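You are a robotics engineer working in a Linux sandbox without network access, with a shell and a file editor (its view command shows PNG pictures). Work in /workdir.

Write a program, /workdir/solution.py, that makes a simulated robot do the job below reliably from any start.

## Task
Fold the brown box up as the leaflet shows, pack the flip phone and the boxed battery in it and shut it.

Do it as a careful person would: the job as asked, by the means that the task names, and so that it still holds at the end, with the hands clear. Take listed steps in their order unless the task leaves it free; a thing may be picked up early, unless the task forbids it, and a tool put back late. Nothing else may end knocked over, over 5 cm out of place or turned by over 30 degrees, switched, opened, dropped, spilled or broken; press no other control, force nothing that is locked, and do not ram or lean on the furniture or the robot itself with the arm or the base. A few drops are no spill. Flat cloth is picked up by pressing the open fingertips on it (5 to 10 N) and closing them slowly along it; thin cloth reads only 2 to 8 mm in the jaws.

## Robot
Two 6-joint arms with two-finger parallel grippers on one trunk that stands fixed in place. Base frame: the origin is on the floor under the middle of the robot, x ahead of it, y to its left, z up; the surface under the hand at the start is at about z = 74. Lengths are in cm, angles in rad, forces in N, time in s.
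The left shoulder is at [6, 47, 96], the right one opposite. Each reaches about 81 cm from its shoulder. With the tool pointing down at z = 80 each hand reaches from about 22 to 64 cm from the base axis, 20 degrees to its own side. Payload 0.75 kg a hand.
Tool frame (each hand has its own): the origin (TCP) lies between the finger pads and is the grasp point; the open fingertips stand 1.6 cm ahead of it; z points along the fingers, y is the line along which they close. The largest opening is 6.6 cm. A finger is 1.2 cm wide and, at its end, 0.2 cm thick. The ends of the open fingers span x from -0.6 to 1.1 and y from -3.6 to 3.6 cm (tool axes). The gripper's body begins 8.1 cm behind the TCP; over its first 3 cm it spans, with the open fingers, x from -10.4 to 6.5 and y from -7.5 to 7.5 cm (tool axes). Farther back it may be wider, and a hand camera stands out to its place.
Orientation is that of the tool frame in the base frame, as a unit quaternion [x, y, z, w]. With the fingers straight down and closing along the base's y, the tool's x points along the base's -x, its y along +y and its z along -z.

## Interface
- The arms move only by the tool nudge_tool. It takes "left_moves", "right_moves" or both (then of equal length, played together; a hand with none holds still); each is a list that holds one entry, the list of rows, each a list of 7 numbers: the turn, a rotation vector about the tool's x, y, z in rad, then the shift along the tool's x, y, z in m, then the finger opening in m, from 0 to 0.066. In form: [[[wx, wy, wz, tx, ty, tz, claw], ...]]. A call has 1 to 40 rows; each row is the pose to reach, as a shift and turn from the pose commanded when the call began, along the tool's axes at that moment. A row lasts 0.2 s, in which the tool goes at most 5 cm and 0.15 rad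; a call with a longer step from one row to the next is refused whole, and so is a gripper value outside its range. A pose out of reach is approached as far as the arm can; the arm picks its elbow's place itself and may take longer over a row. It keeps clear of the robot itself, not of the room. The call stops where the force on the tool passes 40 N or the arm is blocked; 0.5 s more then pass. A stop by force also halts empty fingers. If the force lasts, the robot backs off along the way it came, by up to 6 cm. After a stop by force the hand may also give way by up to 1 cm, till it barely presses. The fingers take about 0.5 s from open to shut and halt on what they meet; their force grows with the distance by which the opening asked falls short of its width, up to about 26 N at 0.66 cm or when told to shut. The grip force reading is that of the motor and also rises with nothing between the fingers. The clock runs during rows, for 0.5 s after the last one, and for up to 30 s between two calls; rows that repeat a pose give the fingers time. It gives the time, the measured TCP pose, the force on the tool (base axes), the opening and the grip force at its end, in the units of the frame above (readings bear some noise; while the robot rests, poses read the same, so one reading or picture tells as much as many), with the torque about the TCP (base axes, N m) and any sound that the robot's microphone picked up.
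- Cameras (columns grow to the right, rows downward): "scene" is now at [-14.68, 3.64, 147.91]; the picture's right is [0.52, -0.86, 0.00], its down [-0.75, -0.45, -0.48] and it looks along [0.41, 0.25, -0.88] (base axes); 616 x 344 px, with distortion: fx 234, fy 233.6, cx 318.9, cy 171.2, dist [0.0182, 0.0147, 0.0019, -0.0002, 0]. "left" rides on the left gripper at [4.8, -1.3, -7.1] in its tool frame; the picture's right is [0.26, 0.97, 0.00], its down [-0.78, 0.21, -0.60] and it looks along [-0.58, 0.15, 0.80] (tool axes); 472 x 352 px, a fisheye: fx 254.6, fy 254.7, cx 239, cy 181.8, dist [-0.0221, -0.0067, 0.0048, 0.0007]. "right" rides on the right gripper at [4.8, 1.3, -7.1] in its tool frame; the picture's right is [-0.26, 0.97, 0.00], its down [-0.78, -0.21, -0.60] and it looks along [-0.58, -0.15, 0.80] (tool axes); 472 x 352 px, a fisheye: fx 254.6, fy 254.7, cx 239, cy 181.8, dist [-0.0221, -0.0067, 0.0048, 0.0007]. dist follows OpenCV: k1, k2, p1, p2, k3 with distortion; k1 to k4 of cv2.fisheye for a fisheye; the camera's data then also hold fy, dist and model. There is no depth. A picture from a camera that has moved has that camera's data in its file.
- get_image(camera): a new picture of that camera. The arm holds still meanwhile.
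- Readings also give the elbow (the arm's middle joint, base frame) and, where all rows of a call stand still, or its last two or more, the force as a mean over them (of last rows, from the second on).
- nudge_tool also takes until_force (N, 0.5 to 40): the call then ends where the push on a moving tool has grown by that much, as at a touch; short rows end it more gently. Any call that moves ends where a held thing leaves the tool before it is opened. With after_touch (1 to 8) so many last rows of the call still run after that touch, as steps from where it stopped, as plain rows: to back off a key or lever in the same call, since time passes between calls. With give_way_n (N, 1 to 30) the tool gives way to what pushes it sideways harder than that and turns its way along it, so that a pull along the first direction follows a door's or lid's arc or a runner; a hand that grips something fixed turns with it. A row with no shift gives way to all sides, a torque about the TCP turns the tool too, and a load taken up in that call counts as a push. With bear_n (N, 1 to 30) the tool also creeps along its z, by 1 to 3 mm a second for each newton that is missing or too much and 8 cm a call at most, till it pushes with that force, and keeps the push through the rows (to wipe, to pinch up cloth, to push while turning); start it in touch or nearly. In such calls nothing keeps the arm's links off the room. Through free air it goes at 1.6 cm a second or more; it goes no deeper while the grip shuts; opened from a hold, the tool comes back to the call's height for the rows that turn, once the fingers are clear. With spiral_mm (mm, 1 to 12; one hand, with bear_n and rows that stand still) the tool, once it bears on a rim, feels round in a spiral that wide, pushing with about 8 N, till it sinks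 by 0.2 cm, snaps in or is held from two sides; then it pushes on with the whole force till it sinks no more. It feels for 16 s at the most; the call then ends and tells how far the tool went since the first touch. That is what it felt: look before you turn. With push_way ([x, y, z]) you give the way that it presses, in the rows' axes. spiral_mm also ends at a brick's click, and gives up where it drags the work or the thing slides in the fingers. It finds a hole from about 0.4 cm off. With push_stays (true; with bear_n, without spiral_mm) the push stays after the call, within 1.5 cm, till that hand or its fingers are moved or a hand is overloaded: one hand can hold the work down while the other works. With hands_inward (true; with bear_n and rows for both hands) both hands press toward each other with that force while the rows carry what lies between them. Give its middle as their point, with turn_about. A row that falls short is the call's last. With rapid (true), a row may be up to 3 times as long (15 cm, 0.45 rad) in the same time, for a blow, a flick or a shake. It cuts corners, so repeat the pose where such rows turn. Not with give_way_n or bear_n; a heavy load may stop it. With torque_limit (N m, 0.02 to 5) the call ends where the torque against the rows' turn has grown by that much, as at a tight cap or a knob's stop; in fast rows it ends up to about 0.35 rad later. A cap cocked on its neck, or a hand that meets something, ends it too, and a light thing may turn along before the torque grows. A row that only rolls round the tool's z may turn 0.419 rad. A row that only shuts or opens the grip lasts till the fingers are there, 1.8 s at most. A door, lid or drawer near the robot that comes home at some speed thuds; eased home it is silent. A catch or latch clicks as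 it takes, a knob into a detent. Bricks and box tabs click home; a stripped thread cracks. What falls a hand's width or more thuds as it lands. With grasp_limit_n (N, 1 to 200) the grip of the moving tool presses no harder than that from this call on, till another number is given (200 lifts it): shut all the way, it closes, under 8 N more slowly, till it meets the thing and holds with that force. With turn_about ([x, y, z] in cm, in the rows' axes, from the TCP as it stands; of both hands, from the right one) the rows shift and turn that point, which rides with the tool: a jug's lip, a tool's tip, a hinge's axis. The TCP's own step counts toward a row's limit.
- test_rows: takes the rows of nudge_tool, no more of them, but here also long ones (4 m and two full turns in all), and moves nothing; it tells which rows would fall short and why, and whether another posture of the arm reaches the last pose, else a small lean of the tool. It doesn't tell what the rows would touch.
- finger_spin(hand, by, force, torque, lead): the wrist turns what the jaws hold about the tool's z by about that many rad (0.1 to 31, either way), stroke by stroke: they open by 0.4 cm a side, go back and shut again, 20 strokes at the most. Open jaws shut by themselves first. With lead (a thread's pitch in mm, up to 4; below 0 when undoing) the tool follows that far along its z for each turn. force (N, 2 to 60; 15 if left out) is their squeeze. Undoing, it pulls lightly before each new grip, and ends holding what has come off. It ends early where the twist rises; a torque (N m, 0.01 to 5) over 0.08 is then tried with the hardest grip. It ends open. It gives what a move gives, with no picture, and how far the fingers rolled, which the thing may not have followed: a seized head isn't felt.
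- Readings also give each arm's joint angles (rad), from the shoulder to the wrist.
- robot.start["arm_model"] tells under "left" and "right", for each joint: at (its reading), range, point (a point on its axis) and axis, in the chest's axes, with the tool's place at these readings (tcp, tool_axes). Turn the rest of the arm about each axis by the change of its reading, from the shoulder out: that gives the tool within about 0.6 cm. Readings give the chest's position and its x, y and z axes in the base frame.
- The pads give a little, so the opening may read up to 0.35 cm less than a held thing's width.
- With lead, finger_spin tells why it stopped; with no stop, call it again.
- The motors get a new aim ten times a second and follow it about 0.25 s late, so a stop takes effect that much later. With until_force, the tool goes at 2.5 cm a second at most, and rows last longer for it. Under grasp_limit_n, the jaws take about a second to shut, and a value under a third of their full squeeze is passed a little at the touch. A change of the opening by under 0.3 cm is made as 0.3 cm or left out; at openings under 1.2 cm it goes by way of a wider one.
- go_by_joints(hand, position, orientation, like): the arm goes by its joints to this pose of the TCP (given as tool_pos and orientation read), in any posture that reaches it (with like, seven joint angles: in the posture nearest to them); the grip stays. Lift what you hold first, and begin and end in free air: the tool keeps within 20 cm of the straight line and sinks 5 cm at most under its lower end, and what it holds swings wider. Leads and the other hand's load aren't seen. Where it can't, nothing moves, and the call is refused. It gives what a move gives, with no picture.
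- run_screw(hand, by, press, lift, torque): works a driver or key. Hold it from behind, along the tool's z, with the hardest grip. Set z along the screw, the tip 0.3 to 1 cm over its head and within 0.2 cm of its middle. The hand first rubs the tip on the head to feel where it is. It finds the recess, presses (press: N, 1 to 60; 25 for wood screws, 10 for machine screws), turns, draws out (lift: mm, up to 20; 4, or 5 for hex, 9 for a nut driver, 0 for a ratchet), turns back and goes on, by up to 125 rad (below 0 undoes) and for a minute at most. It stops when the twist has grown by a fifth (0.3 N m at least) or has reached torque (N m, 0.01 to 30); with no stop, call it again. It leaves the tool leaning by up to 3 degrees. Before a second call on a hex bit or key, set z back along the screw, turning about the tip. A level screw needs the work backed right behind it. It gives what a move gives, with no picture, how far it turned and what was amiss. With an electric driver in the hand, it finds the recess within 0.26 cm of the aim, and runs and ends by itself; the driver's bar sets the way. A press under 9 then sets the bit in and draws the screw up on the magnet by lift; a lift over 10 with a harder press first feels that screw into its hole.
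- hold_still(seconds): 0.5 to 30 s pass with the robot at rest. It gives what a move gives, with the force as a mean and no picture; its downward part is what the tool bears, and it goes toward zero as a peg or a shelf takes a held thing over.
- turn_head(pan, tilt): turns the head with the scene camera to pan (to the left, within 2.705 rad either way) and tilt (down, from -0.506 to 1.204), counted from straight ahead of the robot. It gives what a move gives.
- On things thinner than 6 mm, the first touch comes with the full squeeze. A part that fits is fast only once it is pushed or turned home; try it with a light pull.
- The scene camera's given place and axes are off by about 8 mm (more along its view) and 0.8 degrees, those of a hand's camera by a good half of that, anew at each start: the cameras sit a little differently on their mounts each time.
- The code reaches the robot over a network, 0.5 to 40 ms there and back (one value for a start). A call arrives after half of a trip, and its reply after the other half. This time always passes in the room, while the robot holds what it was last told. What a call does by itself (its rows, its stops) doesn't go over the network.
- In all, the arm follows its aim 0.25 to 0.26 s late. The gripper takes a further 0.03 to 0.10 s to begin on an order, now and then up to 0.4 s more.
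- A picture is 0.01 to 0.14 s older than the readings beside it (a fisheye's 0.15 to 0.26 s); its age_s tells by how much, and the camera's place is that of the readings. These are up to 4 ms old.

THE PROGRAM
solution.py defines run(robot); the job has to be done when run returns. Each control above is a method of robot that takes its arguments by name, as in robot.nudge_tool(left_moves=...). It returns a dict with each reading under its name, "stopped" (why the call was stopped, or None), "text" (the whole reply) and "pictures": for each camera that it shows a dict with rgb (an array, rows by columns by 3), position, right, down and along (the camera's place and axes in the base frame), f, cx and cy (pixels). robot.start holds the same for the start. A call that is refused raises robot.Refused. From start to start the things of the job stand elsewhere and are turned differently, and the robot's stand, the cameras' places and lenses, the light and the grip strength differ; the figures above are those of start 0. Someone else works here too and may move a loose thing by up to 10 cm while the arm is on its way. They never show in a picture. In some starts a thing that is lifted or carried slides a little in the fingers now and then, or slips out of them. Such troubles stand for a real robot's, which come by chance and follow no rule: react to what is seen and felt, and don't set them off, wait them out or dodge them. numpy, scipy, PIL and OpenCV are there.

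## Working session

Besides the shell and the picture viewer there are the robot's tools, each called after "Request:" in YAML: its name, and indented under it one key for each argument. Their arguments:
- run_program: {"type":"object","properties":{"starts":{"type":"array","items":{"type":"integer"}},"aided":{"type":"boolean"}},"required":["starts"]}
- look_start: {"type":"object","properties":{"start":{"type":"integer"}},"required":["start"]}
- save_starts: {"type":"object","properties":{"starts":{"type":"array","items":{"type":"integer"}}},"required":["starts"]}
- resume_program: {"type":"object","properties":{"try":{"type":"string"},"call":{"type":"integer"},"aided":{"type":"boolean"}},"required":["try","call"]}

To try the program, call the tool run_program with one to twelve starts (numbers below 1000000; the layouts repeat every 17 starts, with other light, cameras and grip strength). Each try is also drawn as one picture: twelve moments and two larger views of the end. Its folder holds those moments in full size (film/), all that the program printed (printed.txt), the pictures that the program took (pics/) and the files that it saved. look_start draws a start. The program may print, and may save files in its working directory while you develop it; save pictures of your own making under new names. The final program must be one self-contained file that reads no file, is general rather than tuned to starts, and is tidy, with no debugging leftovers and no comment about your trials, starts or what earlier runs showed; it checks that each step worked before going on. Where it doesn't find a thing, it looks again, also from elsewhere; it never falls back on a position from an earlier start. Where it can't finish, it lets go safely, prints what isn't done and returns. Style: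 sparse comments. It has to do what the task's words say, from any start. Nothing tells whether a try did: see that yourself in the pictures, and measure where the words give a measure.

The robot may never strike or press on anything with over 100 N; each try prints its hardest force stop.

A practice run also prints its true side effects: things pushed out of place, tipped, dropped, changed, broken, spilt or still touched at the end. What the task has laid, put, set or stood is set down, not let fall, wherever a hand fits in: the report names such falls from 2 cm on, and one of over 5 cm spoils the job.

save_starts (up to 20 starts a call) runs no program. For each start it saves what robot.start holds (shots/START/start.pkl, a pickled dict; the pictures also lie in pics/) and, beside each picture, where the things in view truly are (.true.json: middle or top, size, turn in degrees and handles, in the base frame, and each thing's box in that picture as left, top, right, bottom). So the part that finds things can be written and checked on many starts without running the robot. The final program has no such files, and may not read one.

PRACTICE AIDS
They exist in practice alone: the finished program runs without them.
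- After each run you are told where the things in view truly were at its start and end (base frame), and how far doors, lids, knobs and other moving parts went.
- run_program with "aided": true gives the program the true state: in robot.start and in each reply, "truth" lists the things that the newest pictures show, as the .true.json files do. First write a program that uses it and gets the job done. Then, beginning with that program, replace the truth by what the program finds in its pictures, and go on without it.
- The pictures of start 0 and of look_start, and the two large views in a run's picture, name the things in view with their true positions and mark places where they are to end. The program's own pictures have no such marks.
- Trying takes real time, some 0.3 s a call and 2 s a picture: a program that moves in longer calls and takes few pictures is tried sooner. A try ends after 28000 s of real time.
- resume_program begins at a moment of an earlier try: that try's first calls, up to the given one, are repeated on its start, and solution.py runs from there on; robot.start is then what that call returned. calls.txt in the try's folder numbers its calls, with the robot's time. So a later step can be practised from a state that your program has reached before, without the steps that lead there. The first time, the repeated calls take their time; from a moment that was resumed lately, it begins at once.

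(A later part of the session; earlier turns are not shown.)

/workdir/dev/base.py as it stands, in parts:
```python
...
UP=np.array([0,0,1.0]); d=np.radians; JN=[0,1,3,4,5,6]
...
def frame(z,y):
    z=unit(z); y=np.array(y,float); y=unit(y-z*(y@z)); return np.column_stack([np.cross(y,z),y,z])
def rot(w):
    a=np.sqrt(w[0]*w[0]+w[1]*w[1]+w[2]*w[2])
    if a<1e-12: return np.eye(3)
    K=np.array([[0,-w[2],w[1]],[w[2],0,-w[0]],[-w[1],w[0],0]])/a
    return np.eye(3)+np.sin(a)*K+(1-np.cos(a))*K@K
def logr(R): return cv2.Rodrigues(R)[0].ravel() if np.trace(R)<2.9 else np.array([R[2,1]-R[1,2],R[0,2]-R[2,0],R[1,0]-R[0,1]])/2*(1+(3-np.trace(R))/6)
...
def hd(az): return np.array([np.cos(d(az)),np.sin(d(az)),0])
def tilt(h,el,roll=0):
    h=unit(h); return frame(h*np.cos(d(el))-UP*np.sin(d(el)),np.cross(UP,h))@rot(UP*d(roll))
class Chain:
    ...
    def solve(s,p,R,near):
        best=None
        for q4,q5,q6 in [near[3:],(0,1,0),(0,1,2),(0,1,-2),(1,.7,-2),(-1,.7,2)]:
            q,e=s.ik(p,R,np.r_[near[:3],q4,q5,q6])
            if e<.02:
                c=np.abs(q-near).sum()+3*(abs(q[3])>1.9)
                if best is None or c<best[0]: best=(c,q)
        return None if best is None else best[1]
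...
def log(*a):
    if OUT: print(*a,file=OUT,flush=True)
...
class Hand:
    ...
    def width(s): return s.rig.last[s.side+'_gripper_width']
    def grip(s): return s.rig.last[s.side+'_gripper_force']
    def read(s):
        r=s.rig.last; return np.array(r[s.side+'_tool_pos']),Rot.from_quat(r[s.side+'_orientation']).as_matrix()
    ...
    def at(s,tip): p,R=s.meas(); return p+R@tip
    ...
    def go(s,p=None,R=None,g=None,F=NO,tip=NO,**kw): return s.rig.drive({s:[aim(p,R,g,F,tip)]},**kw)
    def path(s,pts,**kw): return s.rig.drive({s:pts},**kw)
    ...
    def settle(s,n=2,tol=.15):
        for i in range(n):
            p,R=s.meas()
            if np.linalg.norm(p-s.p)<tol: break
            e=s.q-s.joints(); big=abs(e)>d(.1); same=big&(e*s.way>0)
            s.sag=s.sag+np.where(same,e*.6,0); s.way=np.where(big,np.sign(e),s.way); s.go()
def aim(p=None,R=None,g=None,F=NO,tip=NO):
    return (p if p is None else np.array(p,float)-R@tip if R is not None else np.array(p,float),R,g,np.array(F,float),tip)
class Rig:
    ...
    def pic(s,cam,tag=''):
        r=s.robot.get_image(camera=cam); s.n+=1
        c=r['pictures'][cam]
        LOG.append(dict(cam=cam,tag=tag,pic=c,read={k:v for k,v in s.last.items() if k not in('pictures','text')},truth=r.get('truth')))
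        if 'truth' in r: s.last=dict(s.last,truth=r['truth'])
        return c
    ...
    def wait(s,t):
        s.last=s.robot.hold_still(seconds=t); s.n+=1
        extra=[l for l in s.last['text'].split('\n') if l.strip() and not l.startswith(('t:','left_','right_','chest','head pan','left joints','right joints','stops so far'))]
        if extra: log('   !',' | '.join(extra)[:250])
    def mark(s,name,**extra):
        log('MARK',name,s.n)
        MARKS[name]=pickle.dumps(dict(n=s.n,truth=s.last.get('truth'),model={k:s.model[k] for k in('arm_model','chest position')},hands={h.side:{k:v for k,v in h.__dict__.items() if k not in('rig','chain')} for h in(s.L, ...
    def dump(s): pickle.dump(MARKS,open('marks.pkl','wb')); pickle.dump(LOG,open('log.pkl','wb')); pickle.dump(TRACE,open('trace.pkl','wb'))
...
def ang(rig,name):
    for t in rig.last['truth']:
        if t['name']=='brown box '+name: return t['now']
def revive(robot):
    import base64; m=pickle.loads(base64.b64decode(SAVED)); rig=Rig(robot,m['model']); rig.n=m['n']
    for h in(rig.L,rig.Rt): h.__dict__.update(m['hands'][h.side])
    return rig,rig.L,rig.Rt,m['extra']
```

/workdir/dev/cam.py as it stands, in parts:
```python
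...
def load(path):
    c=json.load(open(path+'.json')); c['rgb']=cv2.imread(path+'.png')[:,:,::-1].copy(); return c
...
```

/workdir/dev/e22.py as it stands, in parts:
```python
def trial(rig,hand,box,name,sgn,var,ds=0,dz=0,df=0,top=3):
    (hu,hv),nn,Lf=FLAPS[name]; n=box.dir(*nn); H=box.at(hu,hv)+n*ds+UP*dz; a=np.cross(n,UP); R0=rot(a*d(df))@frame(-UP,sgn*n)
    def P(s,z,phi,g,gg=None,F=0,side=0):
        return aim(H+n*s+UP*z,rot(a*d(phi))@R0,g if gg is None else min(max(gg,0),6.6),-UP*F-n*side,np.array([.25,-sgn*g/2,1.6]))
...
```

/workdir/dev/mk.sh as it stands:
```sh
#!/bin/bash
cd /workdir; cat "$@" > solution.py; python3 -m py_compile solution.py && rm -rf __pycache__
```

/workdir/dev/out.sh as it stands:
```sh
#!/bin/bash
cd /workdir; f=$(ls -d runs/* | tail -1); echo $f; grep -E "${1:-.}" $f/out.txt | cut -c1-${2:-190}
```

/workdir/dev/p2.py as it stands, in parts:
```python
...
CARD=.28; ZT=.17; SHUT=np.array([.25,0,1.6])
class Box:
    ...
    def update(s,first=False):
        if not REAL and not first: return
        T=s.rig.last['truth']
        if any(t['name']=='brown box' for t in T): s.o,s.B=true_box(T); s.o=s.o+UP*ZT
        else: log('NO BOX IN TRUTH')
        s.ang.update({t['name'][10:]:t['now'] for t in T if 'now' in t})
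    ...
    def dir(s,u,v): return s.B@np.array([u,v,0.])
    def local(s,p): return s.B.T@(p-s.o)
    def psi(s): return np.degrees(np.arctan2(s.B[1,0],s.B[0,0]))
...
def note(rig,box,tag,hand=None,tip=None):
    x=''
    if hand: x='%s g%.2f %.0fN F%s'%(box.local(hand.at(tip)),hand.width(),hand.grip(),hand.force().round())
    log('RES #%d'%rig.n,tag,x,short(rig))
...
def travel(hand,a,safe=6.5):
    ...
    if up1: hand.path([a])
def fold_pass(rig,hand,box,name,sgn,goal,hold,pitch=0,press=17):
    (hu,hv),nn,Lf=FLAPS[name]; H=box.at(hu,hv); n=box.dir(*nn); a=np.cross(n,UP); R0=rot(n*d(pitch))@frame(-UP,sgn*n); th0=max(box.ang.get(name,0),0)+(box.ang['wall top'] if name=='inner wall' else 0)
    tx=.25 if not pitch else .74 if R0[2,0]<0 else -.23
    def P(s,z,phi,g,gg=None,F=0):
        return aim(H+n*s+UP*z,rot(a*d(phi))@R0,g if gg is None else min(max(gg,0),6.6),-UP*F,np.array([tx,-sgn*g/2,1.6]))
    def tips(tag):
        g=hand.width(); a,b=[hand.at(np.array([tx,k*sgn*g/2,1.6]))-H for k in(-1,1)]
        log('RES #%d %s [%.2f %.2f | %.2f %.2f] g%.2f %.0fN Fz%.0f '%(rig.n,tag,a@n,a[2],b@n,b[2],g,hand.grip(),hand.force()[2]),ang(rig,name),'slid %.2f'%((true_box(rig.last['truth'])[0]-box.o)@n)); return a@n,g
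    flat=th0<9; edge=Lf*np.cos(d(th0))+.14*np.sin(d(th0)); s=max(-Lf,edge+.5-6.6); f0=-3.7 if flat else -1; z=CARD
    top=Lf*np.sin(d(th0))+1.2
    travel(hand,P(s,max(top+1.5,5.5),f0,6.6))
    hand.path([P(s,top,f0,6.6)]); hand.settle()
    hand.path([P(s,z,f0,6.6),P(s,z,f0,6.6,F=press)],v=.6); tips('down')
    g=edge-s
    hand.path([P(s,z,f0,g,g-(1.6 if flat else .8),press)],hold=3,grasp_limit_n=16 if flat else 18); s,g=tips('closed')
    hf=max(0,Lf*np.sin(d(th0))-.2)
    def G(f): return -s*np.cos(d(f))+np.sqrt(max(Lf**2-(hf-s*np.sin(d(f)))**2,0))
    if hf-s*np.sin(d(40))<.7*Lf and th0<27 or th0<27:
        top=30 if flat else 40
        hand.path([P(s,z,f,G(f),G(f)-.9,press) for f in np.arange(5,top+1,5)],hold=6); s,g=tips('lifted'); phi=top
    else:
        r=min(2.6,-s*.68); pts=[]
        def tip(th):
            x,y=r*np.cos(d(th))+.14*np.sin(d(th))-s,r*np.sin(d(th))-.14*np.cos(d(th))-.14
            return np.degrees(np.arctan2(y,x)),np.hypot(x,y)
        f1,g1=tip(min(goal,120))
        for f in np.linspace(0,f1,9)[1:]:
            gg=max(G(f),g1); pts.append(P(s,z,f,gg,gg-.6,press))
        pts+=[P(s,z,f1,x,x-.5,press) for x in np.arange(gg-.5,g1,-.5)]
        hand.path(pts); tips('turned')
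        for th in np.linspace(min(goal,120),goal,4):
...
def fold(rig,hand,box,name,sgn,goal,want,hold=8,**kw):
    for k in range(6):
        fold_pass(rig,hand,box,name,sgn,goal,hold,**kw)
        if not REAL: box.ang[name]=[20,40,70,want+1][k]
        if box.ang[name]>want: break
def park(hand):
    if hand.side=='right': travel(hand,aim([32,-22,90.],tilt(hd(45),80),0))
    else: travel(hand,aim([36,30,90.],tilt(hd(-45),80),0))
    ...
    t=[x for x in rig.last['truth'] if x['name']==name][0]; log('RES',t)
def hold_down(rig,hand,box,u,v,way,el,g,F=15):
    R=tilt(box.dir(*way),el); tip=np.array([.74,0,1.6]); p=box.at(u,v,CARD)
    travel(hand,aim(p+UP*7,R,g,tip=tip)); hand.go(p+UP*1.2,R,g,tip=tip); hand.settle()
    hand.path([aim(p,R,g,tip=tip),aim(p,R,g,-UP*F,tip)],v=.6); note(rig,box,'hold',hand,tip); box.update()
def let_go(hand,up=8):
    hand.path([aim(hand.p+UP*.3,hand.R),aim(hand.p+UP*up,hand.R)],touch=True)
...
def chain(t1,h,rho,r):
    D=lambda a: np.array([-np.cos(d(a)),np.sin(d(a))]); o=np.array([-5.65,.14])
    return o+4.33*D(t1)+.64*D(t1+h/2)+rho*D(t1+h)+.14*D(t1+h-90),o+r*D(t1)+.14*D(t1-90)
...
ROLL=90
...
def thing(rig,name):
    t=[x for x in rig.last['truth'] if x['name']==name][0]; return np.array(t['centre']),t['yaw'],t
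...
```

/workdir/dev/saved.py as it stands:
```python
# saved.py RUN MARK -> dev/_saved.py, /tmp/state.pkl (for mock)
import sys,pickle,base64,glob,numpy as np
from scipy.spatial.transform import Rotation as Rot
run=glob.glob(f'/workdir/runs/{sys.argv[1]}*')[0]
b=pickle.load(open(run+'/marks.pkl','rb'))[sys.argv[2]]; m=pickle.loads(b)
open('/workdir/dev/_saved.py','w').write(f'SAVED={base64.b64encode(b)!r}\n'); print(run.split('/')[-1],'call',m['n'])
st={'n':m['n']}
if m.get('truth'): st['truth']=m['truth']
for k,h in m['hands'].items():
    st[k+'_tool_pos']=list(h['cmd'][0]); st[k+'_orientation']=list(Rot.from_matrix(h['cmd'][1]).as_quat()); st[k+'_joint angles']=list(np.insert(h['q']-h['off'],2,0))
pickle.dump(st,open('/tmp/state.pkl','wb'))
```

```bash
cd /workdir
python3 - <<'EOF'
s=open('dev/p2.py').read()
a=s.index("    flat=th0<9;"); b=s.index("    else:\n        r=min(2.6")
s=s[:a]+'''    flat=th0<9; edge=Lf*np.cos(d(th0))+.14*np.sin(d(th0)); s=max(-Lf,edge+.55-6.6); f0=-2.7 if flat else -1; z=CARD
    top=Lf*np.sin(d(th0))+1.2
    travel(hand,P(s,max(top+1.5,5.5),f0,6.6))
    hand.path([P(s,top,f0,6.6)]); hand.settle()
    hand.path([P(s,z,f0,6.6),P(s,z,f0,6.6,F=press-3)],v=.6); tips('down')
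    g=edge-s
    hand.path([P(s,z,f0,g,g-.8,press,2*flat)],hold=3,grasp_limit_n=200 if flat else 18); s,g=tips('closed')
    hf=max(0,Lf*np.sin(d(th0))-.2)
    def G(f): return -s*np.cos(d(f))+np.sqrt(max(Lf**2-(hf-s*np.sin(d(f)))**2,0))
    if th0<27:
        top=32 if flat else 40
        hand.path([P(s,z,f,G(f),G(f)-1.1,press) for f in np.r_[np.arange(f0+1,3,1.),np.linspace(4,top,8)]],hold=6,grasp_limit_n=15); s,g=tips('lifted'); phi=top
'''+s[b:]
s=s.replace("pitch=0,press=17):","pitch=0,press=15):").replace("def P(s,z,phi,g,gg=None,F=0):","def P(s,z,phi,g,gg=None,F=0,side=0):").replace("6.6),-UP*F,np.array([tx,","6.6),-UP*F-n*side,np.array([tx,")
s+='''
def hold_hem(rig,hand,box,F=(6,20)):
    U=box.dir(1,0); R=tilt(U,50,ROLL); p=box.at(-5.15,0,4.55)
    travel(hand,aim(p+UP*2,R,0,tip=SHUT)); hand.settle()
    hand.path([aim(p,R,0,tip=SHUT),aim(p,R,0,-UP*F[1]*.6,SHUT),aim(p,R,0,U*F[0]-UP*F[1],SHUT)],v=.6); note(rig,box,'hem',hand,SHUT)
def raise_lid(rig,hand,box,top=42):
    U=box.dir(1,0); V=box.dir(0,1); th=d(box.ang['lid flap']); loc=np.array([14.68+2.6*np.cos(th),0,2.6*np.sin(th)])
    def A(a,g,z=0):
        T=rot(-V*d(a)); return aim(box.at(5.65,0,.14+z)+T@box.B@(loc-[a*.006,0,0]),rot(-V*d(a*.7))@frame(-UP,U),g)
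    travel(hand,A(0,3,4)); hand.settle(); hand.path([A(0,3)],v=1.5); hand.path([A(0,0)],hold=3,grasp_limit_n=15,touch=True); note(rig,box,'flap held',hand,NO)
    hand.path([A(a,0) for a in np.linspace(0,top,9)[1:]],touch=True,carry=True); note(rig,box,'lifted',hand,NO); rig.wait(4)
    hand.path([A(a,0) for a in np.linspace(top,17,5)[1:]]+[A(17,3)],touch=True,hold=2,carry=True); hand.path([A(17,3,4.5)],touch=True); box.update(); note(rig,box,'let go')
def lid_point(t1,t2,r):
    D=lambda a: np.array([np.cos(d(a)),np.sin(d(a))])
    return np.array([5.65,.14])+4.34*D(t1)+r*D(t1+t2)+.14*D(t1+t2-90)
def shut_lid(rig,hand,box,holder):
    U=box.dir(1,0)
    def P(I,el,F=(0,0)): return aim(box.at(I[0],0,I[1]),tilt(-U,el,0),5,-U*F[0]-UP*F[1],SHUT)
    I=lid_point(box.ang['back wall'],box.ang['lid'],10.34)
    travel(hand,P(I+[3.5,3],45)); hand.path([P([I[0]+3.5,1.2],45),P([I[0]-1.2,I[1]-2],45)],v=1.5); note(rig,box,'under',hand,SHUT)
    for pts in([(20,5,8.3,42),(35,15,8.3,38),(50,20,8,35)],[(65,23,7.5,35),(80,25,6.5,35),(90,27,6,38)],[(90,40,6.5,42),(90,55,7,48)]):
        hand.path([P(lid_point(*x[:3]),x[3],(2,0)) for x in pts],v=1,hold=1); note(rig,box,str(pts[-1]),hand,SHUT)
    rig.mark('half',ang=box.ang)
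    holder.path([aim(holder.p+UP*.3,holder.R),aim(holder.p+UP*3-U*6,holder.R)],touch=True); note(rig,box,'holder off')
    for t2,F in((65,3),(72,3),(80,4),(90,5),(90,12)):
        hand.path([P(lid_point(90,t2,8),55,(1,F))],v=.6,hold=1); note(rig,box,'lid %d'%t2,hand,SHUT)
    rig.wait(5); rig.mark('down',ang=box.ang)
    for z in(0,1,3,7):
        hand.path([P(lid_point(90,90,8)+[0,z],55)],v=.5,hold=2,touch=True); note(rig,box,'up %d'%z,hand,SHUT)
'''
open('dev/p2.py','w').write(s)
EOF
cat > dev/e23.py <<'EOF'
def run(robot):
    rig,L,Rr,ex=revive(robot); box=Box(rig,ex['ang'])
    try:
        fold(rig,L,box,'lid flap',1,165,90,hold=6); rig.mark('flap',ang=box.ang)
        if box.ang['lid flap']<80: return
        hold_hem(rig,Rr,box); raise_lid(rig,L,box); rig.mark('raised',ang=box.ang)
        if not REAL: box.ang.update({'back wall':15,'lid':2})
        shut_lid(rig,L,box,Rr)
    finally: rig.dump()
EOF
python3 dev/saved.py 033 wing2; dev/mk.sh dev/base.py dev/_saved.py dev/p2.py dev/e23.py; python3 dev/mock.py 2 /tmp/state.pkl
```

```text
033_start2 call 313
mock ok
```

Request:
resume_program:
  try: "033_start2"
  call: 313
  aided: true

```text
start 2: the program ran to its end; ended at 682 s after 54 calls; force stops 0; side effects: return box lid is still touched; picture: runs/035_start2/film.png
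truly, at the start (base frame, cm): brown box middle [34.9, 9.5, 74.1], turned -78.0 degrees; flip phone middle [29.2, 36.7, 74.9], turned -63.0 degrees; brown box inside top [35.1, 9.5, 74.3], turned -78.0 degrees; boxed battery middle [47.9, -9.3, 74.8], turned 177.0 degrees; brown box right side middle [37.3, -1.6, 74.1], turned to 0.0 degrees (shut 90.0, open 0.0); brown box right front ear middle [29.5, -3.3, 74.1], turned to -0.0 degrees (shut 90.0, open 0.0); brown box right back ear middle [44.9, 0.1, 74.1], turned to 0.0 degrees (shut 90.0, open 0.0); brown box front wall middle [27.2, 7.8, 74.1], turned to -0.0 degrees (shut 90.0, open 0.0); brown box wall top middle [24.8, 7.3, 74.1], turned to -0.0 degrees (shut 90.0, open 0.0); brown box left lid wing middle [47.7, 22.8, 74.1], turned to 0.0 degrees (shut 90.0, open 0.0); brown box inner wall middle [22.4, 6.7, 74.1], turned to -0.0 degrees (shut 90.0, open 0.0); brown box left back ear middle [40.1, 22.2, 74.1], turned to 0.0 degrees (shut 90.0, open 0.0); brown box back wall middle [42.5, 11.1, 74.1], turned to -0.0 degrees (shut 90.0, open 0.0); brown box right lid wing middle [52.1, 2.7, 74.1], turned to 0.0 degrees (shut 90.0, open 0.0); brown box left side middle [32.5, 20.5, 74.1], turned to 0.0 degrees (shut 90.0, open 0.0); brown box lid middle [49.7, 12.7, 74.1], turned to -0.0 degrees (shut 90.0, open 0.0)
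truly, at the end (base frame, cm): brown box middle [37.7, -3.3, 74.1], turned 4.0 degrees; flip phone middle [27.8, 38.0, 74.9], turned -68.0 degrees; brown box inside top [37.7, -3.1, 74.3], turned 4.0 degrees; boxed battery middle [50.7, -13.1, 74.8], turned -180.0 degrees; brown box lid flap middle [37.5, -1.1, 88.5], turned to -9.0 degrees (shut 90.0, open 0.0); brown box lid middle [37.3, 2.0, 82.4], turned to 59.5 degrees (shut 90.0, open 0.0); brown box wall top middle [38.1, -8.6, 78.4], turned to 93.2 degrees (shut 90.0, open 0.0); brown box front wall middle [38.1, -8.9, 76.3], turned to 89.3 degrees (shut 90.0, open 0.0); brown box inner wall middle [38.1, -8.2, 76.3], turned to 85.8 degrees (shut 90.0, open 0.0); brown box left front ear middle [31.7, -9.1, 76.3], turned to 89.5 degrees (shut 90.0, open 0.0); brown box left lid wing middle [28.8, -0.1, 81.8], turned to 93.0 degrees (shut 90.0, open 0.0); brown box right lid wing middle [45.9, 1.2, 81.8], turned to 96.2 degrees (shut 90.0, open 0.0); brown box back wall middle [37.2, 3.5, 76.0], turned to 59.7 degrees (shut 90.0, open 0.0); brown box left back ear middle [30.6, 1.6, 76.3], turned to 88.8 degrees (shut 90.0, open 0.0); brown box right back ear middle [44.0, 2.6, 76.3], turned to 88.1 degrees (shut 90.0, open 0.0); brown box right side middle [46.8, -2.6, 76.3], turned to 89.6 degrees (shut 90.0, open 0.0)
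truly, parts that move: brown box right side turns from 90 (shut) to 0 (open) degrees: 0 at the start, 0 to 89.7 on the way, 89.6 at the end; brown box right front ear turns from 90 (shut) to 0 (open) degrees: -0 at the start, -0 to -0 on the way, -0 at the end; brown box right back ear turns from 90 (shut) to 0 (open) degrees: 0 at the start, 0 to 90.7 on the way, 88.1 at the end; brown box front wall turns from 90 (shut) to 0 (open) degrees: -0 at the start, -0 to 90.6 on the way, 89.3 at the end; brown box wall top turns from 90 (shut) to 0 (open) degrees: -0 at the start, -0 to 93.4 on the way, 93.2 at the end; brown box left lid wing turns from 90 (shut) to 0 (open) degrees: 0 at the start, 0 to 93.4 on the way, 93 at the end; brown box inner wall turns from 90 (shut) to 0 (open) degrees: -0 at the start, -0 to 85.8 on the way, 85.8 at the end; brown box left back ear turns from 90 (shut) to 0 (open) degrees: 0 at the start, 0 to 90.4 on the way, 88.8 at the end
```

```bash
cd /workdir; dev/out.sh 'RES|!|MARK' 170
```

```text
runs/035_start2
RES #318 down [-2.45 0.29 | 4.11 0.02] g6.56 0N Fz17  0.8 slid 0.01
RES #319 closed [-2.02 0.27 | 3.66 0.08] g5.68 14N Fz25  1.3 slid 0.20
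RES #320 lifted [-1.97 0.35 | 1.41 2.30] g3.91 0N Fz21  2.4 slid 0.30
RES #321 off [-2.04 5.42 | 4.56 5.44] g6.60 0N Fz-4  2.6 slid 0.20
RES #324 down [-2.43 0.28 | 4.12 0.01] g6.56 0N Fz16  2.6 slid 0.00
RES #325 closed [-1.91 0.25 | 3.67 0.06] g5.58 10N Fz25  3.3 slid 0.30
RES #326 lifted [-1.06 0.36 | 2.61 2.56] g4.28 9N Fz25  49.8 slid 0.20
RES #327 off [-1.05 5.33 | 5.55 5.34] g6.60 0N Fz-3  22.1 slid 0.10
RES #330 down [-2.66 0.27 | 3.94 0.22] g6.60 0N Fz16  22.1 slid 0.01
RES #331 closed [-2.29 0.25 | 3.29 0.26] g5.58 10N Fz20  25.9 slid 0.21
RES #332 lifted [-1.07 0.38 | 1.11 2.13] g2.79 0N Fz25  92.6 slid 0.21
RES #333 off [-1.03 5.33 | 5.57 5.34] g6.60 0N Fz-3  47.3 slid 0.01
RES #336 down [-3.33 0.27 | 3.27 0.22] g6.60 1N Fz15  47.3 slid 0.00
RES #337 closed [-3.08 0.25 | 2.16 0.24] g5.24 2N Fz17  54.1 slid 0.20
RES #338 turned [-2.94 0.36 | -1.36 1.53] g1.97 0N Fz25  143.9 slid 0.30
RES #339 goal165 [-2.88 0.35 | -2.04 0.73] g0.92 16N Fz17  167.7 slid 0.30
RES #340 held [-2.90 0.34 | -2.00 0.76] g0.99 16N Fz16  167.2 slid 0.30
RES #341 off [-2.90 5.39 | 3.70 5.41] g6.60 0N Fz-3  99.6 slid 0.20
MARK flap 341
RES #344 hem [-5.26  0.04  4.39] g0.00 26N F[ 5. -1. 23.] [37.0 3.5 74.20 y95 t1] wt=93 fw=89 iw=86 lf=100 rlW=97 llW=93 rs=90 ls=90 rbe=91 lbe=89
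RES #347 flap held [20.22  0.11  2.5 ] g0.20 29N F[-1.  2.  5.] [36.9 3.4 74.20 y95 t0] lf=91 wt=93 fw=90 iw=86 llW=93 rlW=97 rs=90 ls=90 rbe=91 lbe=89
RES #348 lifted [15.04  0.03 11.27] g0.20 17N F[-7. 12.  3.] [37.0 3.4 74.10 y95 t0] lf=71 wt=93 fw=91 iw=86 l=35 rlW=97 llW=93 rs=90 ls=90 bw=16 rbe=91 lbe=89
RES #351 let go  [36.9 3.4 74.10 y95 t0] wt=93 fw=91 iw=86 lf=80 l=16 rs=90 ls=90 llW=93 rlW=97 rbe=91 lbe=89 bw=2
MARK raised 351
RES #353 under [19.31 -0.45  1.28] g5.07 1N F[-8. 13.  7.] [36.9 3.4 74.10 y95 t0] wt=93 lf=80 fw=91 iw=86 l=18 rlW=97 llW=93 rs=90 ls=90 rbe=91 lbe=89
RES #354 (50, 20, 8, 35) [10.56  0.44 11.27] g5.00 0N F[-2.  3. -6.] [36.9 3.4 74.20 y95 t0] wt=93 lf=81 fw=91 iw=86 l=39 llW=93 rlW=97 rs=90 bw=42 ls=90 lbe=89 rbe=91
RES #355 (90, 27, 6, 38) [ 2.15  0.55 10.31] g5.00 0N F[-6.  6.  2.] [36.9 3.4 74.20 y95 t0] wt=93 l=39 fw=90 iw=86 lf=81 llW=93 bw=86 rlW=97 lbe=89 rs=90 ls=90 rbe=91
RES #356 (90, 55, 7, 48) [-0.68  0.52  8.74] g5.00 0N F[-6.  8.  3.] [36.8 3.4 74.20 y95 t0] wt=93 l=57 lf=81 fw=91 iw=86 llW=93 bw=91 rlW=97 lbe=90 rs=90 ls=90 rbe=91
MARK half 356
RES #357 holder off  [36.8 3.2 74.10 y95 t0] l=56 lf=81 wt=93 llW=93 fw=89 iw=86 bw=91 rlW=97 lbe=90 ls=90 rbe=91 rs=90
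RES #358 lid 65 [-1.77  0.55  7.56] g5.00 0N F[-6.  8.  4.] [36.9 3.0 74.10 y95 t0] l=67 lf=81 wt=93 iw=86 fw=89 llW=93 bw=91 rlW=97 lbe=90 ls=90 rbe=91 rs=90
RES #359 lid 72 [-2.28  0.43  7.05] g5.03 0N F[-7.  9.  8.] [37.0 2.6 74.10 y96 t0] l=72 lf=79 wt=93 iw=86 fw=89 bw=91 llW=93 rlW=97 ls=90 lbe=90 rbe=91 rs=90
RES #360 lid 80 [-2.76  0.39  6.07] g5.00 0N F[-3.  4.  7.] [37.1 2.2 74.10 y96 t0] l=80 wt=93 lf=58 iw=86 fw=89 bw=91 llW=93 rlW=97 ls=90 lbe=90 rbe=91 rs=90
RES #361 lid 90 [-2.97  0.32  5.13] g5.03 0N F[-4.  6. 13.] [37.2 2.1 74.10 y96 t0] l=88 wt=93 iw=86 fw=89 bw=91 llW=93 ls=90 lbe=90 rlW=97 rbe=91 rs=90
RES #362 lid 90 [-2.98  0.34  5.13] g5.00 0N F[ 4. -4. 21.] [37.2 2.1 74.10 y96 t0] l=88 wt=93 lf=-3 iw=86 fw=90 bw=90 llW=93 ls=90 lbe=90 rlW=97 rbe=91 rs=90
MARK down 363
RES #364 up 0 [-2.93  0.22  4.93] g5.03 0N F[-3.  2.  1.] [37.3 1.9 74.10 y97 t0] l=93 wt=93 lf=-31 iw=86 fw=89 bw=87 llW=93 ls=90 lbe=89 rlW=96 rbe=89 rs=90
RES #365 up 1 [-2.79  0.25  5.56] g5.03 0N F[-1.  1. -2.] [37.3 1.9 74.10 y97 t0] l=88 wt=93 lf=-9 iw=86 fw=89 bw=87 llW=93 lbe=89 ls=90 rlW=96 rbe=89 rs=90
RES #366 up 3 [-2.55  0.26  7.18] g5.00 0N F[-0.  0. -5.] [37.3 1.7 74.10 y97 t0] l=76 lf=-9 wt=93 iw=86 fw=89 bw=85 llW=93 rlW=96 lbe=89 ls=90 rbe=89 rs=90
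RES #367 up 7 [-2.46  0.31 11.03] g5.00 0N F[-1.  1. -6.] [37.7 -3.3 74.10 y94 t0] lf=-9 l=60 wt=93 fw=89 iw=86 llW=93 rlW=96 bw=60 lbe=89 rbe=88 rs=90 ls=90
```

```bash
cd /workdir
python3 - <<'EOF'
s=open('dev/p2.py').read()
a=s.index("def raise_lid"); b=s.index("def lid_point")
s=s[:a]+'''def raise_lid(rig,hand,box,top=38):
    U=box.dir(1,0); V=box.dir(0,1); th=d(box.ang['right lid wing']); loc=np.array([11.3,-8.73-2.8*np.cos(th)+.1,2.8*np.sin(th)])
    def A(a,g,z=0):
        T=rot(-V*d(a)); return aim(box.at(5.65,0,.14+z)+T@box.B@loc,rot(-V*d(a*.4))@rot(-U*(th-d(88)))@frame(-UP,-V),g)
    travel(hand,A(0,3,4)); hand.settle(); hand.path([A(0,3)],v=1.5); hand.path([A(0,0)],hold=3,grasp_limit_n=200,touch=True); note(rig,box,'wing held',hand,NO)
    hand.path([A(a,0) for a in np.linspace(0,top,9)[1:]],touch=True,carry=True); note(rig,box,'lifted',hand,NO); rig.wait(4)
    hand.path([A(a,0) for a in np.linspace(top,17,5)[1:]]+[A(17,3)],touch=True,hold=2,carry=True); hand.path([A(17,3,4.5)],touch=True); box.update(); note(rig,box,'let go')
'''+s[b:]
s=s.replace("for t2,F in((65,3),(72,3),(80,4),(90,5),(90,12)):","for t2,F in((65,3),(72,3),(80,4),(90,5),(90,12),(90,22)):")
open('dev/p2.py','w').write(s)
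EOF
cat > dev/e23.py <<'EOF'
def run(robot):
    rig,L,Rr,ex=revive(robot); box=Box(rig,ex['ang'])
    try:
        hold_hem(rig,Rr,box); raise_lid(rig,L,box); rig.mark('raised',ang=box.ang)
        if not REAL: box.ang.update({'back wall':15,'lid':2})
        shut_lid(rig,L,box,Rr)
    finally: rig.dump()
EOF
python3 dev/saved.py 035 flap; dev/mk.sh dev/base.py dev/_saved.py dev/p2.py dev/e23.py; python3 dev/mock.py 2 /tmp/state.pkl
```

```text
035_start2 call 341
mock ok
```

Request:
resume_program:
  try: "035_start2"
  call: 341
  aided: true

```text
start 2: the program ran to its end; ended at 685 s after 29 calls; force stops 1, the hardest at 40 N; side effects: none; picture: runs/036_start2/film.png
truly, at the start (base frame, cm): brown box middle [34.9, 9.5, 74.1], turned -78.0 degrees; flip phone middle [29.2, 36.7, 74.9], turned -63.0 degrees; brown box inside top [35.1, 9.5, 74.3], turned -78.0 degrees; boxed battery middle [47.9, -9.3, 74.8], turned 177.0 degrees; brown box right side middle [37.3, -1.6, 74.1], turned to 0.0 degrees (shut 90.0, open 0.0); brown box right front ear middle [29.5, -3.3, 74.1], turned to -0.0 degrees (shut 90.0, open 0.0); brown box right back ear middle [44.9, 0.1, 74.1], turned to 0.0 degrees (shut 90.0, open 0.0); brown box front wall middle [27.2, 7.8, 74.1], turned to -0.0 degrees (shut 90.0, open 0.0); brown box wall top middle [24.8, 7.3, 74.1], turned to -0.0 degrees (shut 90.0, open 0.0); brown box left lid wing middle [47.7, 22.8, 74.1], turned to 0.0 degrees (shut 90.0, open 0.0); brown box inner wall middle [22.4, 6.7, 74.1], turned to -0.0 degrees (shut 90.0, open 0.0); brown box left back ear middle [40.1, 22.2, 74.1], turned to 0.0 degrees (shut 90.0, open 0.0); brown box back wall middle [42.5, 11.1, 74.1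], turned to -0.0 degrees (shut 90.0, open 0.0); brown box right lid wing middle [52.1, 2.7, 74.1], turned to 0.0 degrees (shut 90.0, open 0.0); brown box left side middle [32.5, 20.5, 74.1], turned to 0.0 degrees (shut 90.0, open 0.0); brown box lid middle [49.7, 12.7, 74.1], turned to -0.0 degrees (shut 90.0, open 0.0)
truly, at the end (base frame, cm): brown box middle [38.0, -18.7, 74.1], turned 2.0 degrees; flip phone middle [27.8, 38.0, 74.9], turned -68.0 degrees; brown box inside top [38.0, -18.5, 74.3], turned 2.0 degrees; boxed battery middle [50.7, -13.1, 74.8], turned -180.0 degrees; brown box lid flap middle [37.2, 0.9, 77.9], turned to 99.7 degrees (shut 90.0, open 0.0); brown box right back ear middle [44.5, -13.1, 76.3], turned to 90.3 degrees (shut 90.0, open 0.0); brown box lid middle [37.4, -3.7, 75.5], turned to -0.2 degrees (shut 90.0, open 0.0); brown box right lid wing middle [45.9, -3.3, 77.1], turned to 96.7 degrees (shut 90.0, open 0.0); brown box back wall middle [37.7, -10.9, 74.5], turned to 8.4 degrees (shut 90.0, open 0.0); brown box left lid wing middle [28.8, -4.0, 77.1], turned to 93.4 degrees (shut 90.0, open 0.0); brown box left back ear middle [31.0, -13.6, 76.3], turned to 88.8 degrees (shut 90.0, open 0.0); brown box right side middle [47.1, -18.3, 76.3], turned to 89.7 degrees (shut 90.0, open 0.0); brown box wall top middle [38.2, -24.0, 78.4], turned to 92.9 degrees (shut 90.0, open 0.0); brown box inner wall middle [38.1, -23.7, 76.3], turned to 86.1 degrees (shut 90.0, open 0.0); brown box left side middle [28.8, -19.0, 76.3], turned to 89.6 degrees (shut 90.0, open 0.0); brown box front wall middle [38.2, -24.4, 76.3], turned to 89.3 degrees (shut 90.0, open 0.0)
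truly, parts that move: brown box right side turns from 90 (shut) to 0 (open) degrees: 0 at the start, 0 to 89.7 on the way, 89.7 at the end; brown box right front ear turns from 90 (shut) to 0 (open) degrees: -0 at the start, -0 to -0 on the way, -0 at the end; brown box right back ear turns from 90 (shut) to 0 (open) degrees: 0 at the start, 0 to 90.7 on the way, 90.3 at the end; brown box front wall turns from 90 (shut) to 0 (open) degrees: -0 at the start, -0 to 90.7 on the way, 89.3 at the end; brown box wall top turns from 90 (shut) to 0 (open) degrees: -0 at the start, -0 to 93.4 on the way, 92.9 at the end; brown box left lid wing turns from 90 (shut) to 0 (open) degrees: 0 at the start, 0 to 93.4 on the way, 93.4 at the end; brown box inner wall turns from 90 (shut) to 0 (open) degrees: -0 at the start, -0 to 86.1 on the way, 86.1 at the end; brown box left back ear turns from 90 (shut) to 0 (open) degrees: 0 at the start, 0 to 89.2 on the way, 88.8 at the end
```

```bash
cd /workdir; dev/out.sh 'RES|!|MARK' 170
```

```text
runs/036_start2
RES #343 hem [-5.31  0.1   4.39] g0.00 26N F[ 8.  2. 21.] [37.0 3.5 74.20 y95 t1] wt=93 fw=89 iw=86 lf=100 rlW=97 llW=93 rs=90 ls=90 rbe=91 lbe=89
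RES #348 wing held [17.05 -8.42  2.8 ] g0.17 32N F[0. 0. 5.] [36.9 3.5 74.20 y95 t0] wt=93 rlW=98 fw=89 iw=86 lf=100 rs=90 ls=90 rbe=91 lbe=89 llW=93
RES #349 lifted [14.17 -8.66  8.9 ] g0.20 33N F[-10.  14.   1.] [37.0 3.5 74.50 y94 t3] wt=93 rlW=96 fw=91 iw=86 lf=100 l=3 rbe=91 rs=90 ls=90 bw=24 lbe=89 llW=93
RES #352 let go  [36.9 3.5 74.20 y94 t0] wt=93 fw=89 iw=86 rlW=97 lf=100 rs=90 ls=90 rbe=91 lbe=89 bw=6 llW=93
MARK raised 352
   ! stopped in row 7 (left hand): the force on the tool passed its limit at 40 N (the readings are from after the stop); the commanded pose is now the measured one
RES #355 under [21.03 -0.82  0.56] g5.00 0N F[ 1. -2. -1.] [36.9 3.5 74.10 y94 t0] wt=93 lf=100 fw=90 iw=86 rlW=97 rs=90 llW=93 ls=90 rbe=91 lbe=89 bw=6
RES #356 (50, 20, 8, 35) [10.81  0.21 11.03] g5.03 0N F[-1.  2. -5.] [36.6 -3.7 76.10 y94 t20] lf=100 bw=11 rbe=91 iw=86 wt=93 fw=89 lbe=89 rs=90 ls=90 rlW=97 llW=93
RES #357 (90, 27, 6, 38) [2.82 0.13 9.84] g5.03 0N F[-6.  7.  2.] [37.1 -11.0 75.30 y93 t12] lf=100 bw=18 l=9 rbe=91 lbe=89 rlW=97 llW=93 rs=90 ls=90 iw=86 wt=93 fw=89
RES #358 (90, 55, 7, 48) [ 0.18 -0.22  8.15] g5.03 0N F[-6. 10.  2.] [37.9 -13.9 74.40 y94 t3] lf=100 l=14 bw=23 rlW=97 rbe=90 llW=93 lbe=89 rs=90 ls=90 iw=86 wt=93 fw=89
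MARK half 358
RES #359 holder off  [37.9 -15.8 75.50 y95 t13] lf=99 l=2 rbe=90 bw=12 rlW=97 llW=93 rs=90 lbe=89 wt=93 iw=86 fw=89 ls=90
RES #360 lid 65 [-1.15  0.21  7.  ] g5.03 0N F[-6.  7.  2.] [37.9 -17.7 75.00 y93 t8] lf=99 rbe=90 rlW=97 llW=93 bw=8 rs=90 lbe=89 wt=93 iw=86 fw=89 ls=90
RES #361 lid 72 [-1.47  0.22  6.17] g5.03 0N F[-6.  6.  3.] [37.9 -17.7 74.10 y93 t0] lf=99 rlW=97 llW=93 rbe=90 bw=8 lbe=89 rs=90 wt=93 iw=86 fw=89 ls=90
RES #362 lid 80 [-1.7   0.24  4.83] g5.03 0N F[-5.  6.  2.] [37.9 -17.9 74.40 y93 t2] lf=100 llW=93 rlW=97 rbe=90 bw=8 rs=90 lbe=89 wt=93 iw=86 fw=89 ls=90
RES #363 lid 90 [-1.85  0.25  3.56] g5.03 0N F[-4.  6.  6.] [37.8 -18.1 74.90 y93 t8] lf=101 llW=93 rlW=97 rbe=90 bw=8 rs=90 lbe=89 wt=93 iw=86 fw=89 ls=90
RES #364 lid 90 [-0.86  0.84  2.09] g5.03 0N F[ 1. -1.  2.] [37.8 -18.2 74.10 y93 t0] lf=100 llW=93 rlW=97 rbe=90 bw=8 lbe=89 rs=90 wt=93 iw=86 fw=89 ls=90
RES #365 lid 90 [0.38 1.35 0.27] g5.03 1N F[-0.  1.  7.] [37.8 -18.2 74.10 y93 t0] lf=100 llW=93 rbe=90 rlW=97 bw=8 lbe=89 rs=90 wt=93 iw=86 fw=89 ls=90
MARK down 366
RES #367 up 0 [-2.04 -0.15  3.89] g5.03 0N F[-1.  1. -4.] [38.0 -18.7 74.10 y92 t0] lf=100 llW=93 rlW=97 rbe=90 bw=8 lbe=89 rs=90 wt=93 iw=86 ls=90 fw=89
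RES #368 up 1 [-2.03 -0.08  4.79] g5.03 0N F[-1.  1. -4.] [38.0 -18.7 74.10 y92 t0] lf=100 llW=93 rlW=97 rbe=90 bw=8 lbe=89 rs=90 wt=93 iw=86 ls=90 fw=89
RES #369 up 3 [-2.   -0.09  6.74] g5.03 0N F[-0. -0. -5.] [38.0 -18.7 74.10 y92 t0] lf=100 llW=93 rlW=97 rbe=90 bw=8 lbe=89 rs=90 wt=93 iw=86 ls=90 fw=89
RES #370 up 7 [-2.02 -0.19 10.73] g5.03 0N F[-2. -0. -4.] [38.0 -18.7 74.10 y92 t0] lf=100 rbe=90 rlW=97 bw=8 llW=93 lbe=89 rs=90 wt=93 iw=86 ls=90 fw=89
```

```bash
cd /workdir
python3 - <<'EOF'
s=open('dev/p2.py').read()
s=s.replace("def raise_lid(rig,hand,box,top=38):","def raise_lid(rig,hand,box,top=62):").replace("loc=np.array([11.3,-8.73","loc=np.array([10.4,-8.73").replace("rot(-V*d(a*.4))","rot(-V*d(a*.35))").replace("np.linspace(top,17,5)[1:]]+[A(17,3)]","np.linspace(top,28,5)[1:]]+[A(28,3)]").replace("A(17,3,4.5)","A(28,3,5)")
s=s.replace("""travel(hand,P(I+[3.5,3],45)); hand.path([P([I[0]+3.5,1.2],45),P([I[0]-1.2,I[1]-2],45)],v=1.5)""","""travel(hand,P(I+[4,1],38)); hand.path([P([I[0]+3,max(2,I[1]-3.5)],38),P([I[0]-1.8,max(2,I[1]-3.5)],38)],v=1.5)""").replace("[(20,5,8.3,42),(35,15,8.3,38),(50,20,8,35)]","[(25,5,8.3,38),(35,15,8.3,36),(50,20,8,35)]")
s+='''
def pack(rig,hand,box,name,v,slide):
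    p,yaw,t=thing(rig,name); log('RES',t); h=t['size'][2]; p=np.array([p[0],p[1],74+.45+1.6])
    y=hd(yaw) if name=='boxed battery' else hd(yaw+90); y1=box.dir(0,1) if name=='boxed battery' else box.dir(1,0); w=4.2 if name=='boxed battery' else 5.1
    p1=box.at(.2,v,CARD+.3+1.6); best=None
    for a in(1,-1):
        for b in(1,-1):
            R,R1=frame(-UP,a*y),frame(-UP,b*y1); q=hand.chain.solve(p,R,hand.q); q1=hand.chain.solve(p1,R1,hand.q)
            if q is None or q1 is None or np.linalg.norm(logr(R.T@R1))>2.2: continue
            c=abs(q[5])+abs(q1[5])
            if best is None or c<best[0]: best=c,R,R1
    c,R,R1=best
    travel(hand,aim(p+UP*6,R,6.6)); hand.go(p+UP*2.5,R,6.6); hand.settle(); hand.go(p,R,6.6,v=1.5); hand.go(p,R,0,hold=3,grasp_limit_n=15,touch=True)
    log('RES grasp',hand.width(),hand.grip()); top=np.r_[p1[:2],74+1.6+7]
    hand.path([aim(p+UP*9,R,0),aim(top+UP*2,R1,0),aim(top,R1,0)],v=1.5,carry=True); hand.settle(); hand.go(p1+UP*.7,R1,0,v=.8,carry=True); hand.settle(); note(rig,box,'low',hand,SHUT)
    p1=p1+box.dir(0,slide); hand.path([aim(p1+UP*.4,R1,0),aim(p1-UP*.1,R1,0)],v=.5,touch=True,carry=True); hand.go(p1,R1,w+.8,hold=2,touch=True); note(rig,box,'set',hand,SHUT); hand.go(p1+UP*7,R1,w+.8,touch=True)
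    p,yaw,t=thing(rig,name); log('RES placed',box.local(p),yaw-box.psi(),t.get('tilt'))
'''
open('dev/p2.py','w').write(s)
EOF
cat > dev/e23.py <<'EOF'
def run(robot):
    rig,L,Rr,ex=revive(robot); box=Box(rig,ex['ang'])
    try:
        hold_down(rig,Rr,box,1.5,2,(1,0),62,2); raise_lid(rig,L,box); let_go(Rr); rig.mark('raised',ang=box.ang)
        if not REAL: box.ang.update({'back wall':23,'lid':2})
        if box.ang['back wall']<15: return
        park(L); rig.pic('scene'); pack(rig,Rr,box,'boxed battery',-4.7,0); park(Rr); rig.pic('scene'); box.update()
        pack(rig,L,box,'flip phone',3.4,-1.2); box.update(); rig.mark('packed',ang=box.ang)
        travel(L,aim(box.at(24,0,12),tilt(-box.dir(1,0),45,0),5,tip=SHUT))
        hold_hem(rig,Rr,box); shut_lid(rig,L,box,Rr)
    finally: rig.dump()
EOF
python3 dev/saved.py 035 flap; python3 - <<'EOF'
import pickle,json,glob
s=pickle.load(open('/tmp/state.pkl','rb')); print([t['name'] for t in s['truth']])
T=json.load(open(glob.glob('/workdir/shots/2/pics/*scene.true.json')[0])); T=T if isinstance(T,list) else T['things']
print([t for t in T if t['name'] in('flip phone','boxed battery','brown box inside')])
EOF
dev/mk.sh dev/base.py dev/_saved.py dev/p2.py dev/e23.py; python3 dev/mock.py 2 /tmp/state.pkl
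```

```text
035_start2 call 341
['brown box', 'flip phone', 'brown box inside', 'boxed battery', 'brown box lid flap', 'brown box lid', 'brown box right lid wing', 'brown box left lid wing', 'brown box back wall', 'brown box right back ear', 'brown box left back ear', 'red charging lead', 'red small plug', 'red large plug', 'brown box right side', 'brown box left side']
[{'name': 'flip phone', 'centre': [29.2, 36.7, 74.9], 'size': [10.2, 5.1, 1.8], 'yaw': -63.0, 'tilt': 0, 'foot_top_z': [74.0, 75.8], 'box': [267, 131, 301, 148]}, {'name': 'brown box inside', 'top': [35.1, 9.5, 74.3], 'size': [15.6, 7.6], 'yaw': -78.0}, {'name': 'boxed battery', 'centre': [47.9, -9.3, 74.8], 'size': [4.2, 7.0, 1.6], 'yaw': 177.0, 'tilt': 0, 'foot_top_z': [74.0, 75.6], 'box': [433, 140, 461, 162]}]
call 350 ['left'] {'hands': 0.3} ['raise_lid:334', 'path:65']
call 352 ['left'] {'hands': 0.5} ['raise_lid:335', 'path:65']
call 353 ['left'] {'hands': 2.0} ['raise_lid:335', 'path:65']
call 354 ['right'] {'hands': 0.9} ['let_go:262', 'path:65']Traceback (most recent call last):
  File "/workdir/dev/mock.py", line 44, in <module>
    G['run'](Robot()); print('mock ok')
    ~~~~~~~~^^^^^^^^^
  File "/workdir/solution.py", line 376, in run
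    park(L); rig.pic('scene'); pack(rig,Rr,box,'boxed battery',-4.7,0); park(Rr); rig.pic('scene'); box.update()
                               ~~~~^^^^^^^^^^^^^^^^^^^^^^^^^^^^^^^^^^^
  File "/workdir/solution.py", line 364, in pack
    c,R,R1=best
    ^^^^^^
TypeError: cannot unpack non-iterable NoneType object
```

```bash
cd /workdir; python3 - <<'EOF'
s=open('dev/p2.py').read()
s=s.replace("@rot(-U*(th-d(88)))@frame(-UP,-V),g)","@rot(-U*(th-d(88)))@frame(-UP,V),g)")
s=s.replace("""        for b in(1,-1):
            R,R1=frame(-UP,a*y),frame(-UP,b*y1); q=""","""        for b,lean in[(b,l) for b in(1,-1) for l in(0,12,-12,24,-24)]:
            T=rot(np.array([0,d(lean),0])); R,R1=frame(-UP,a*y)@T,frame(-UP,b*y1)@T
            if max(np.linalg.norm(x-r[:,2]*20+UP*z-hand.chain.pt[1]) for x,r in((p,R),(p1,R1)) for z in(0,9))>57.5: continue
            q=""").replace("c=abs(q[5])+abs(q1[5])","c=abs(q[5])+abs(q1[5])+abs(lean)/6")
s=s.replace("    c,R,R1=best\n","    c,R,R1=best; p=p-R@SHUT-UP*1.6; p1=p1-R1@SHUT-UP*1.6\n")
open('dev/p2.py','w').write(s)
EOF
dev/mk.sh dev/base.py dev/_saved.py dev/p2.py dev/e23.py; python3 dev/mock.py 2 /tmp/state.pkl
```

```text
call 350 ['left'] {'hands': 0.3} ['raise_lid:334', 'path:65']
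call 352 ['left'] {'hands': 0.5} ['raise_lid:335', 'path:65']
call 353 ['left'] {'hands': 2.0} ['raise_lid:335', 'path:65']
call 354 ['right'] {'hands': 1.4} ['let_go:262', 'path:65']
call 372 ['left'] {'plate': 1.4} ['pack:367', 'go:64']
call 373 ['left'] {'plate': 1.4} ['pack:367', 'go:64']
call 374 ['left'] {'plate': 1.7} ['pack:369', 'path:65']
mock ok
```

```bash
cd /workdir; python3 - <<'EOF'
s=open('dev/p2.py').read()
s=s.replace("def hold_down(rig,hand,box,u,v,way,el,g,F=15):\n    R=tilt(box.dir(*way),el); tip=np.array([.74,0,1.6])","def hold_down(rig,hand,box,u,v,way,el,g,F=15,roll=0):\n    R=tilt(box.dir(*way),el,roll); tip=SHUT if roll else np.array([.74,0,1.6])")
open('dev/p2.py','w').write(s)
s=open('dev/e23.py').read()
s=s.replace("hold_down(rig,Rr,box,1.5,2,(1,0),62,2)","probe(rig,L); hold_down(rig,Rr,box,.5,4,(1,0),58,0,roll=90)")
s='''def probe(rig,h):
    if not REAL: return
    for y,z,yy in((38,74.4,(-1,0,0)),(19,74.4,(-1,0,0)),(19,70.5,(-1,0,0)),(38,74.4,(0,1,0)),(19,70.5,(0,1,0))):
        R=frame(-UP,yy); rows=[]
        for x in range(34,21,-1):
            p=np.array([x,y,z+1.6]); rows.append([*map(float,logr(h.cmd[1].T@R)),*map(float,h.cmd[1].T@(p-h.cmd[0])/100),.066])
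        r=rig.robot.test_rows(left_moves=[rows]); rig.n+=1; log('RES probe',y,z,yy,r['text'][:400].replace('\\n',' | '))
'''+s
open('dev/e23.py','w').write(s)
EOF
dev/mk.sh dev/base.py dev/_saved.py dev/p2.py dev/e23.py; python3 dev/mock.py 2 /tmp/state.pkl
```

```text
call 372 ['left'] {'plate': 1.4} ['pack:367', 'go:64']
call 373 ['left'] {'plate': 1.4} ['pack:367', 'go:64']
call 374 ['left'] {'plate': 1.7} ['pack:369', 'path:65']
mock ok
```

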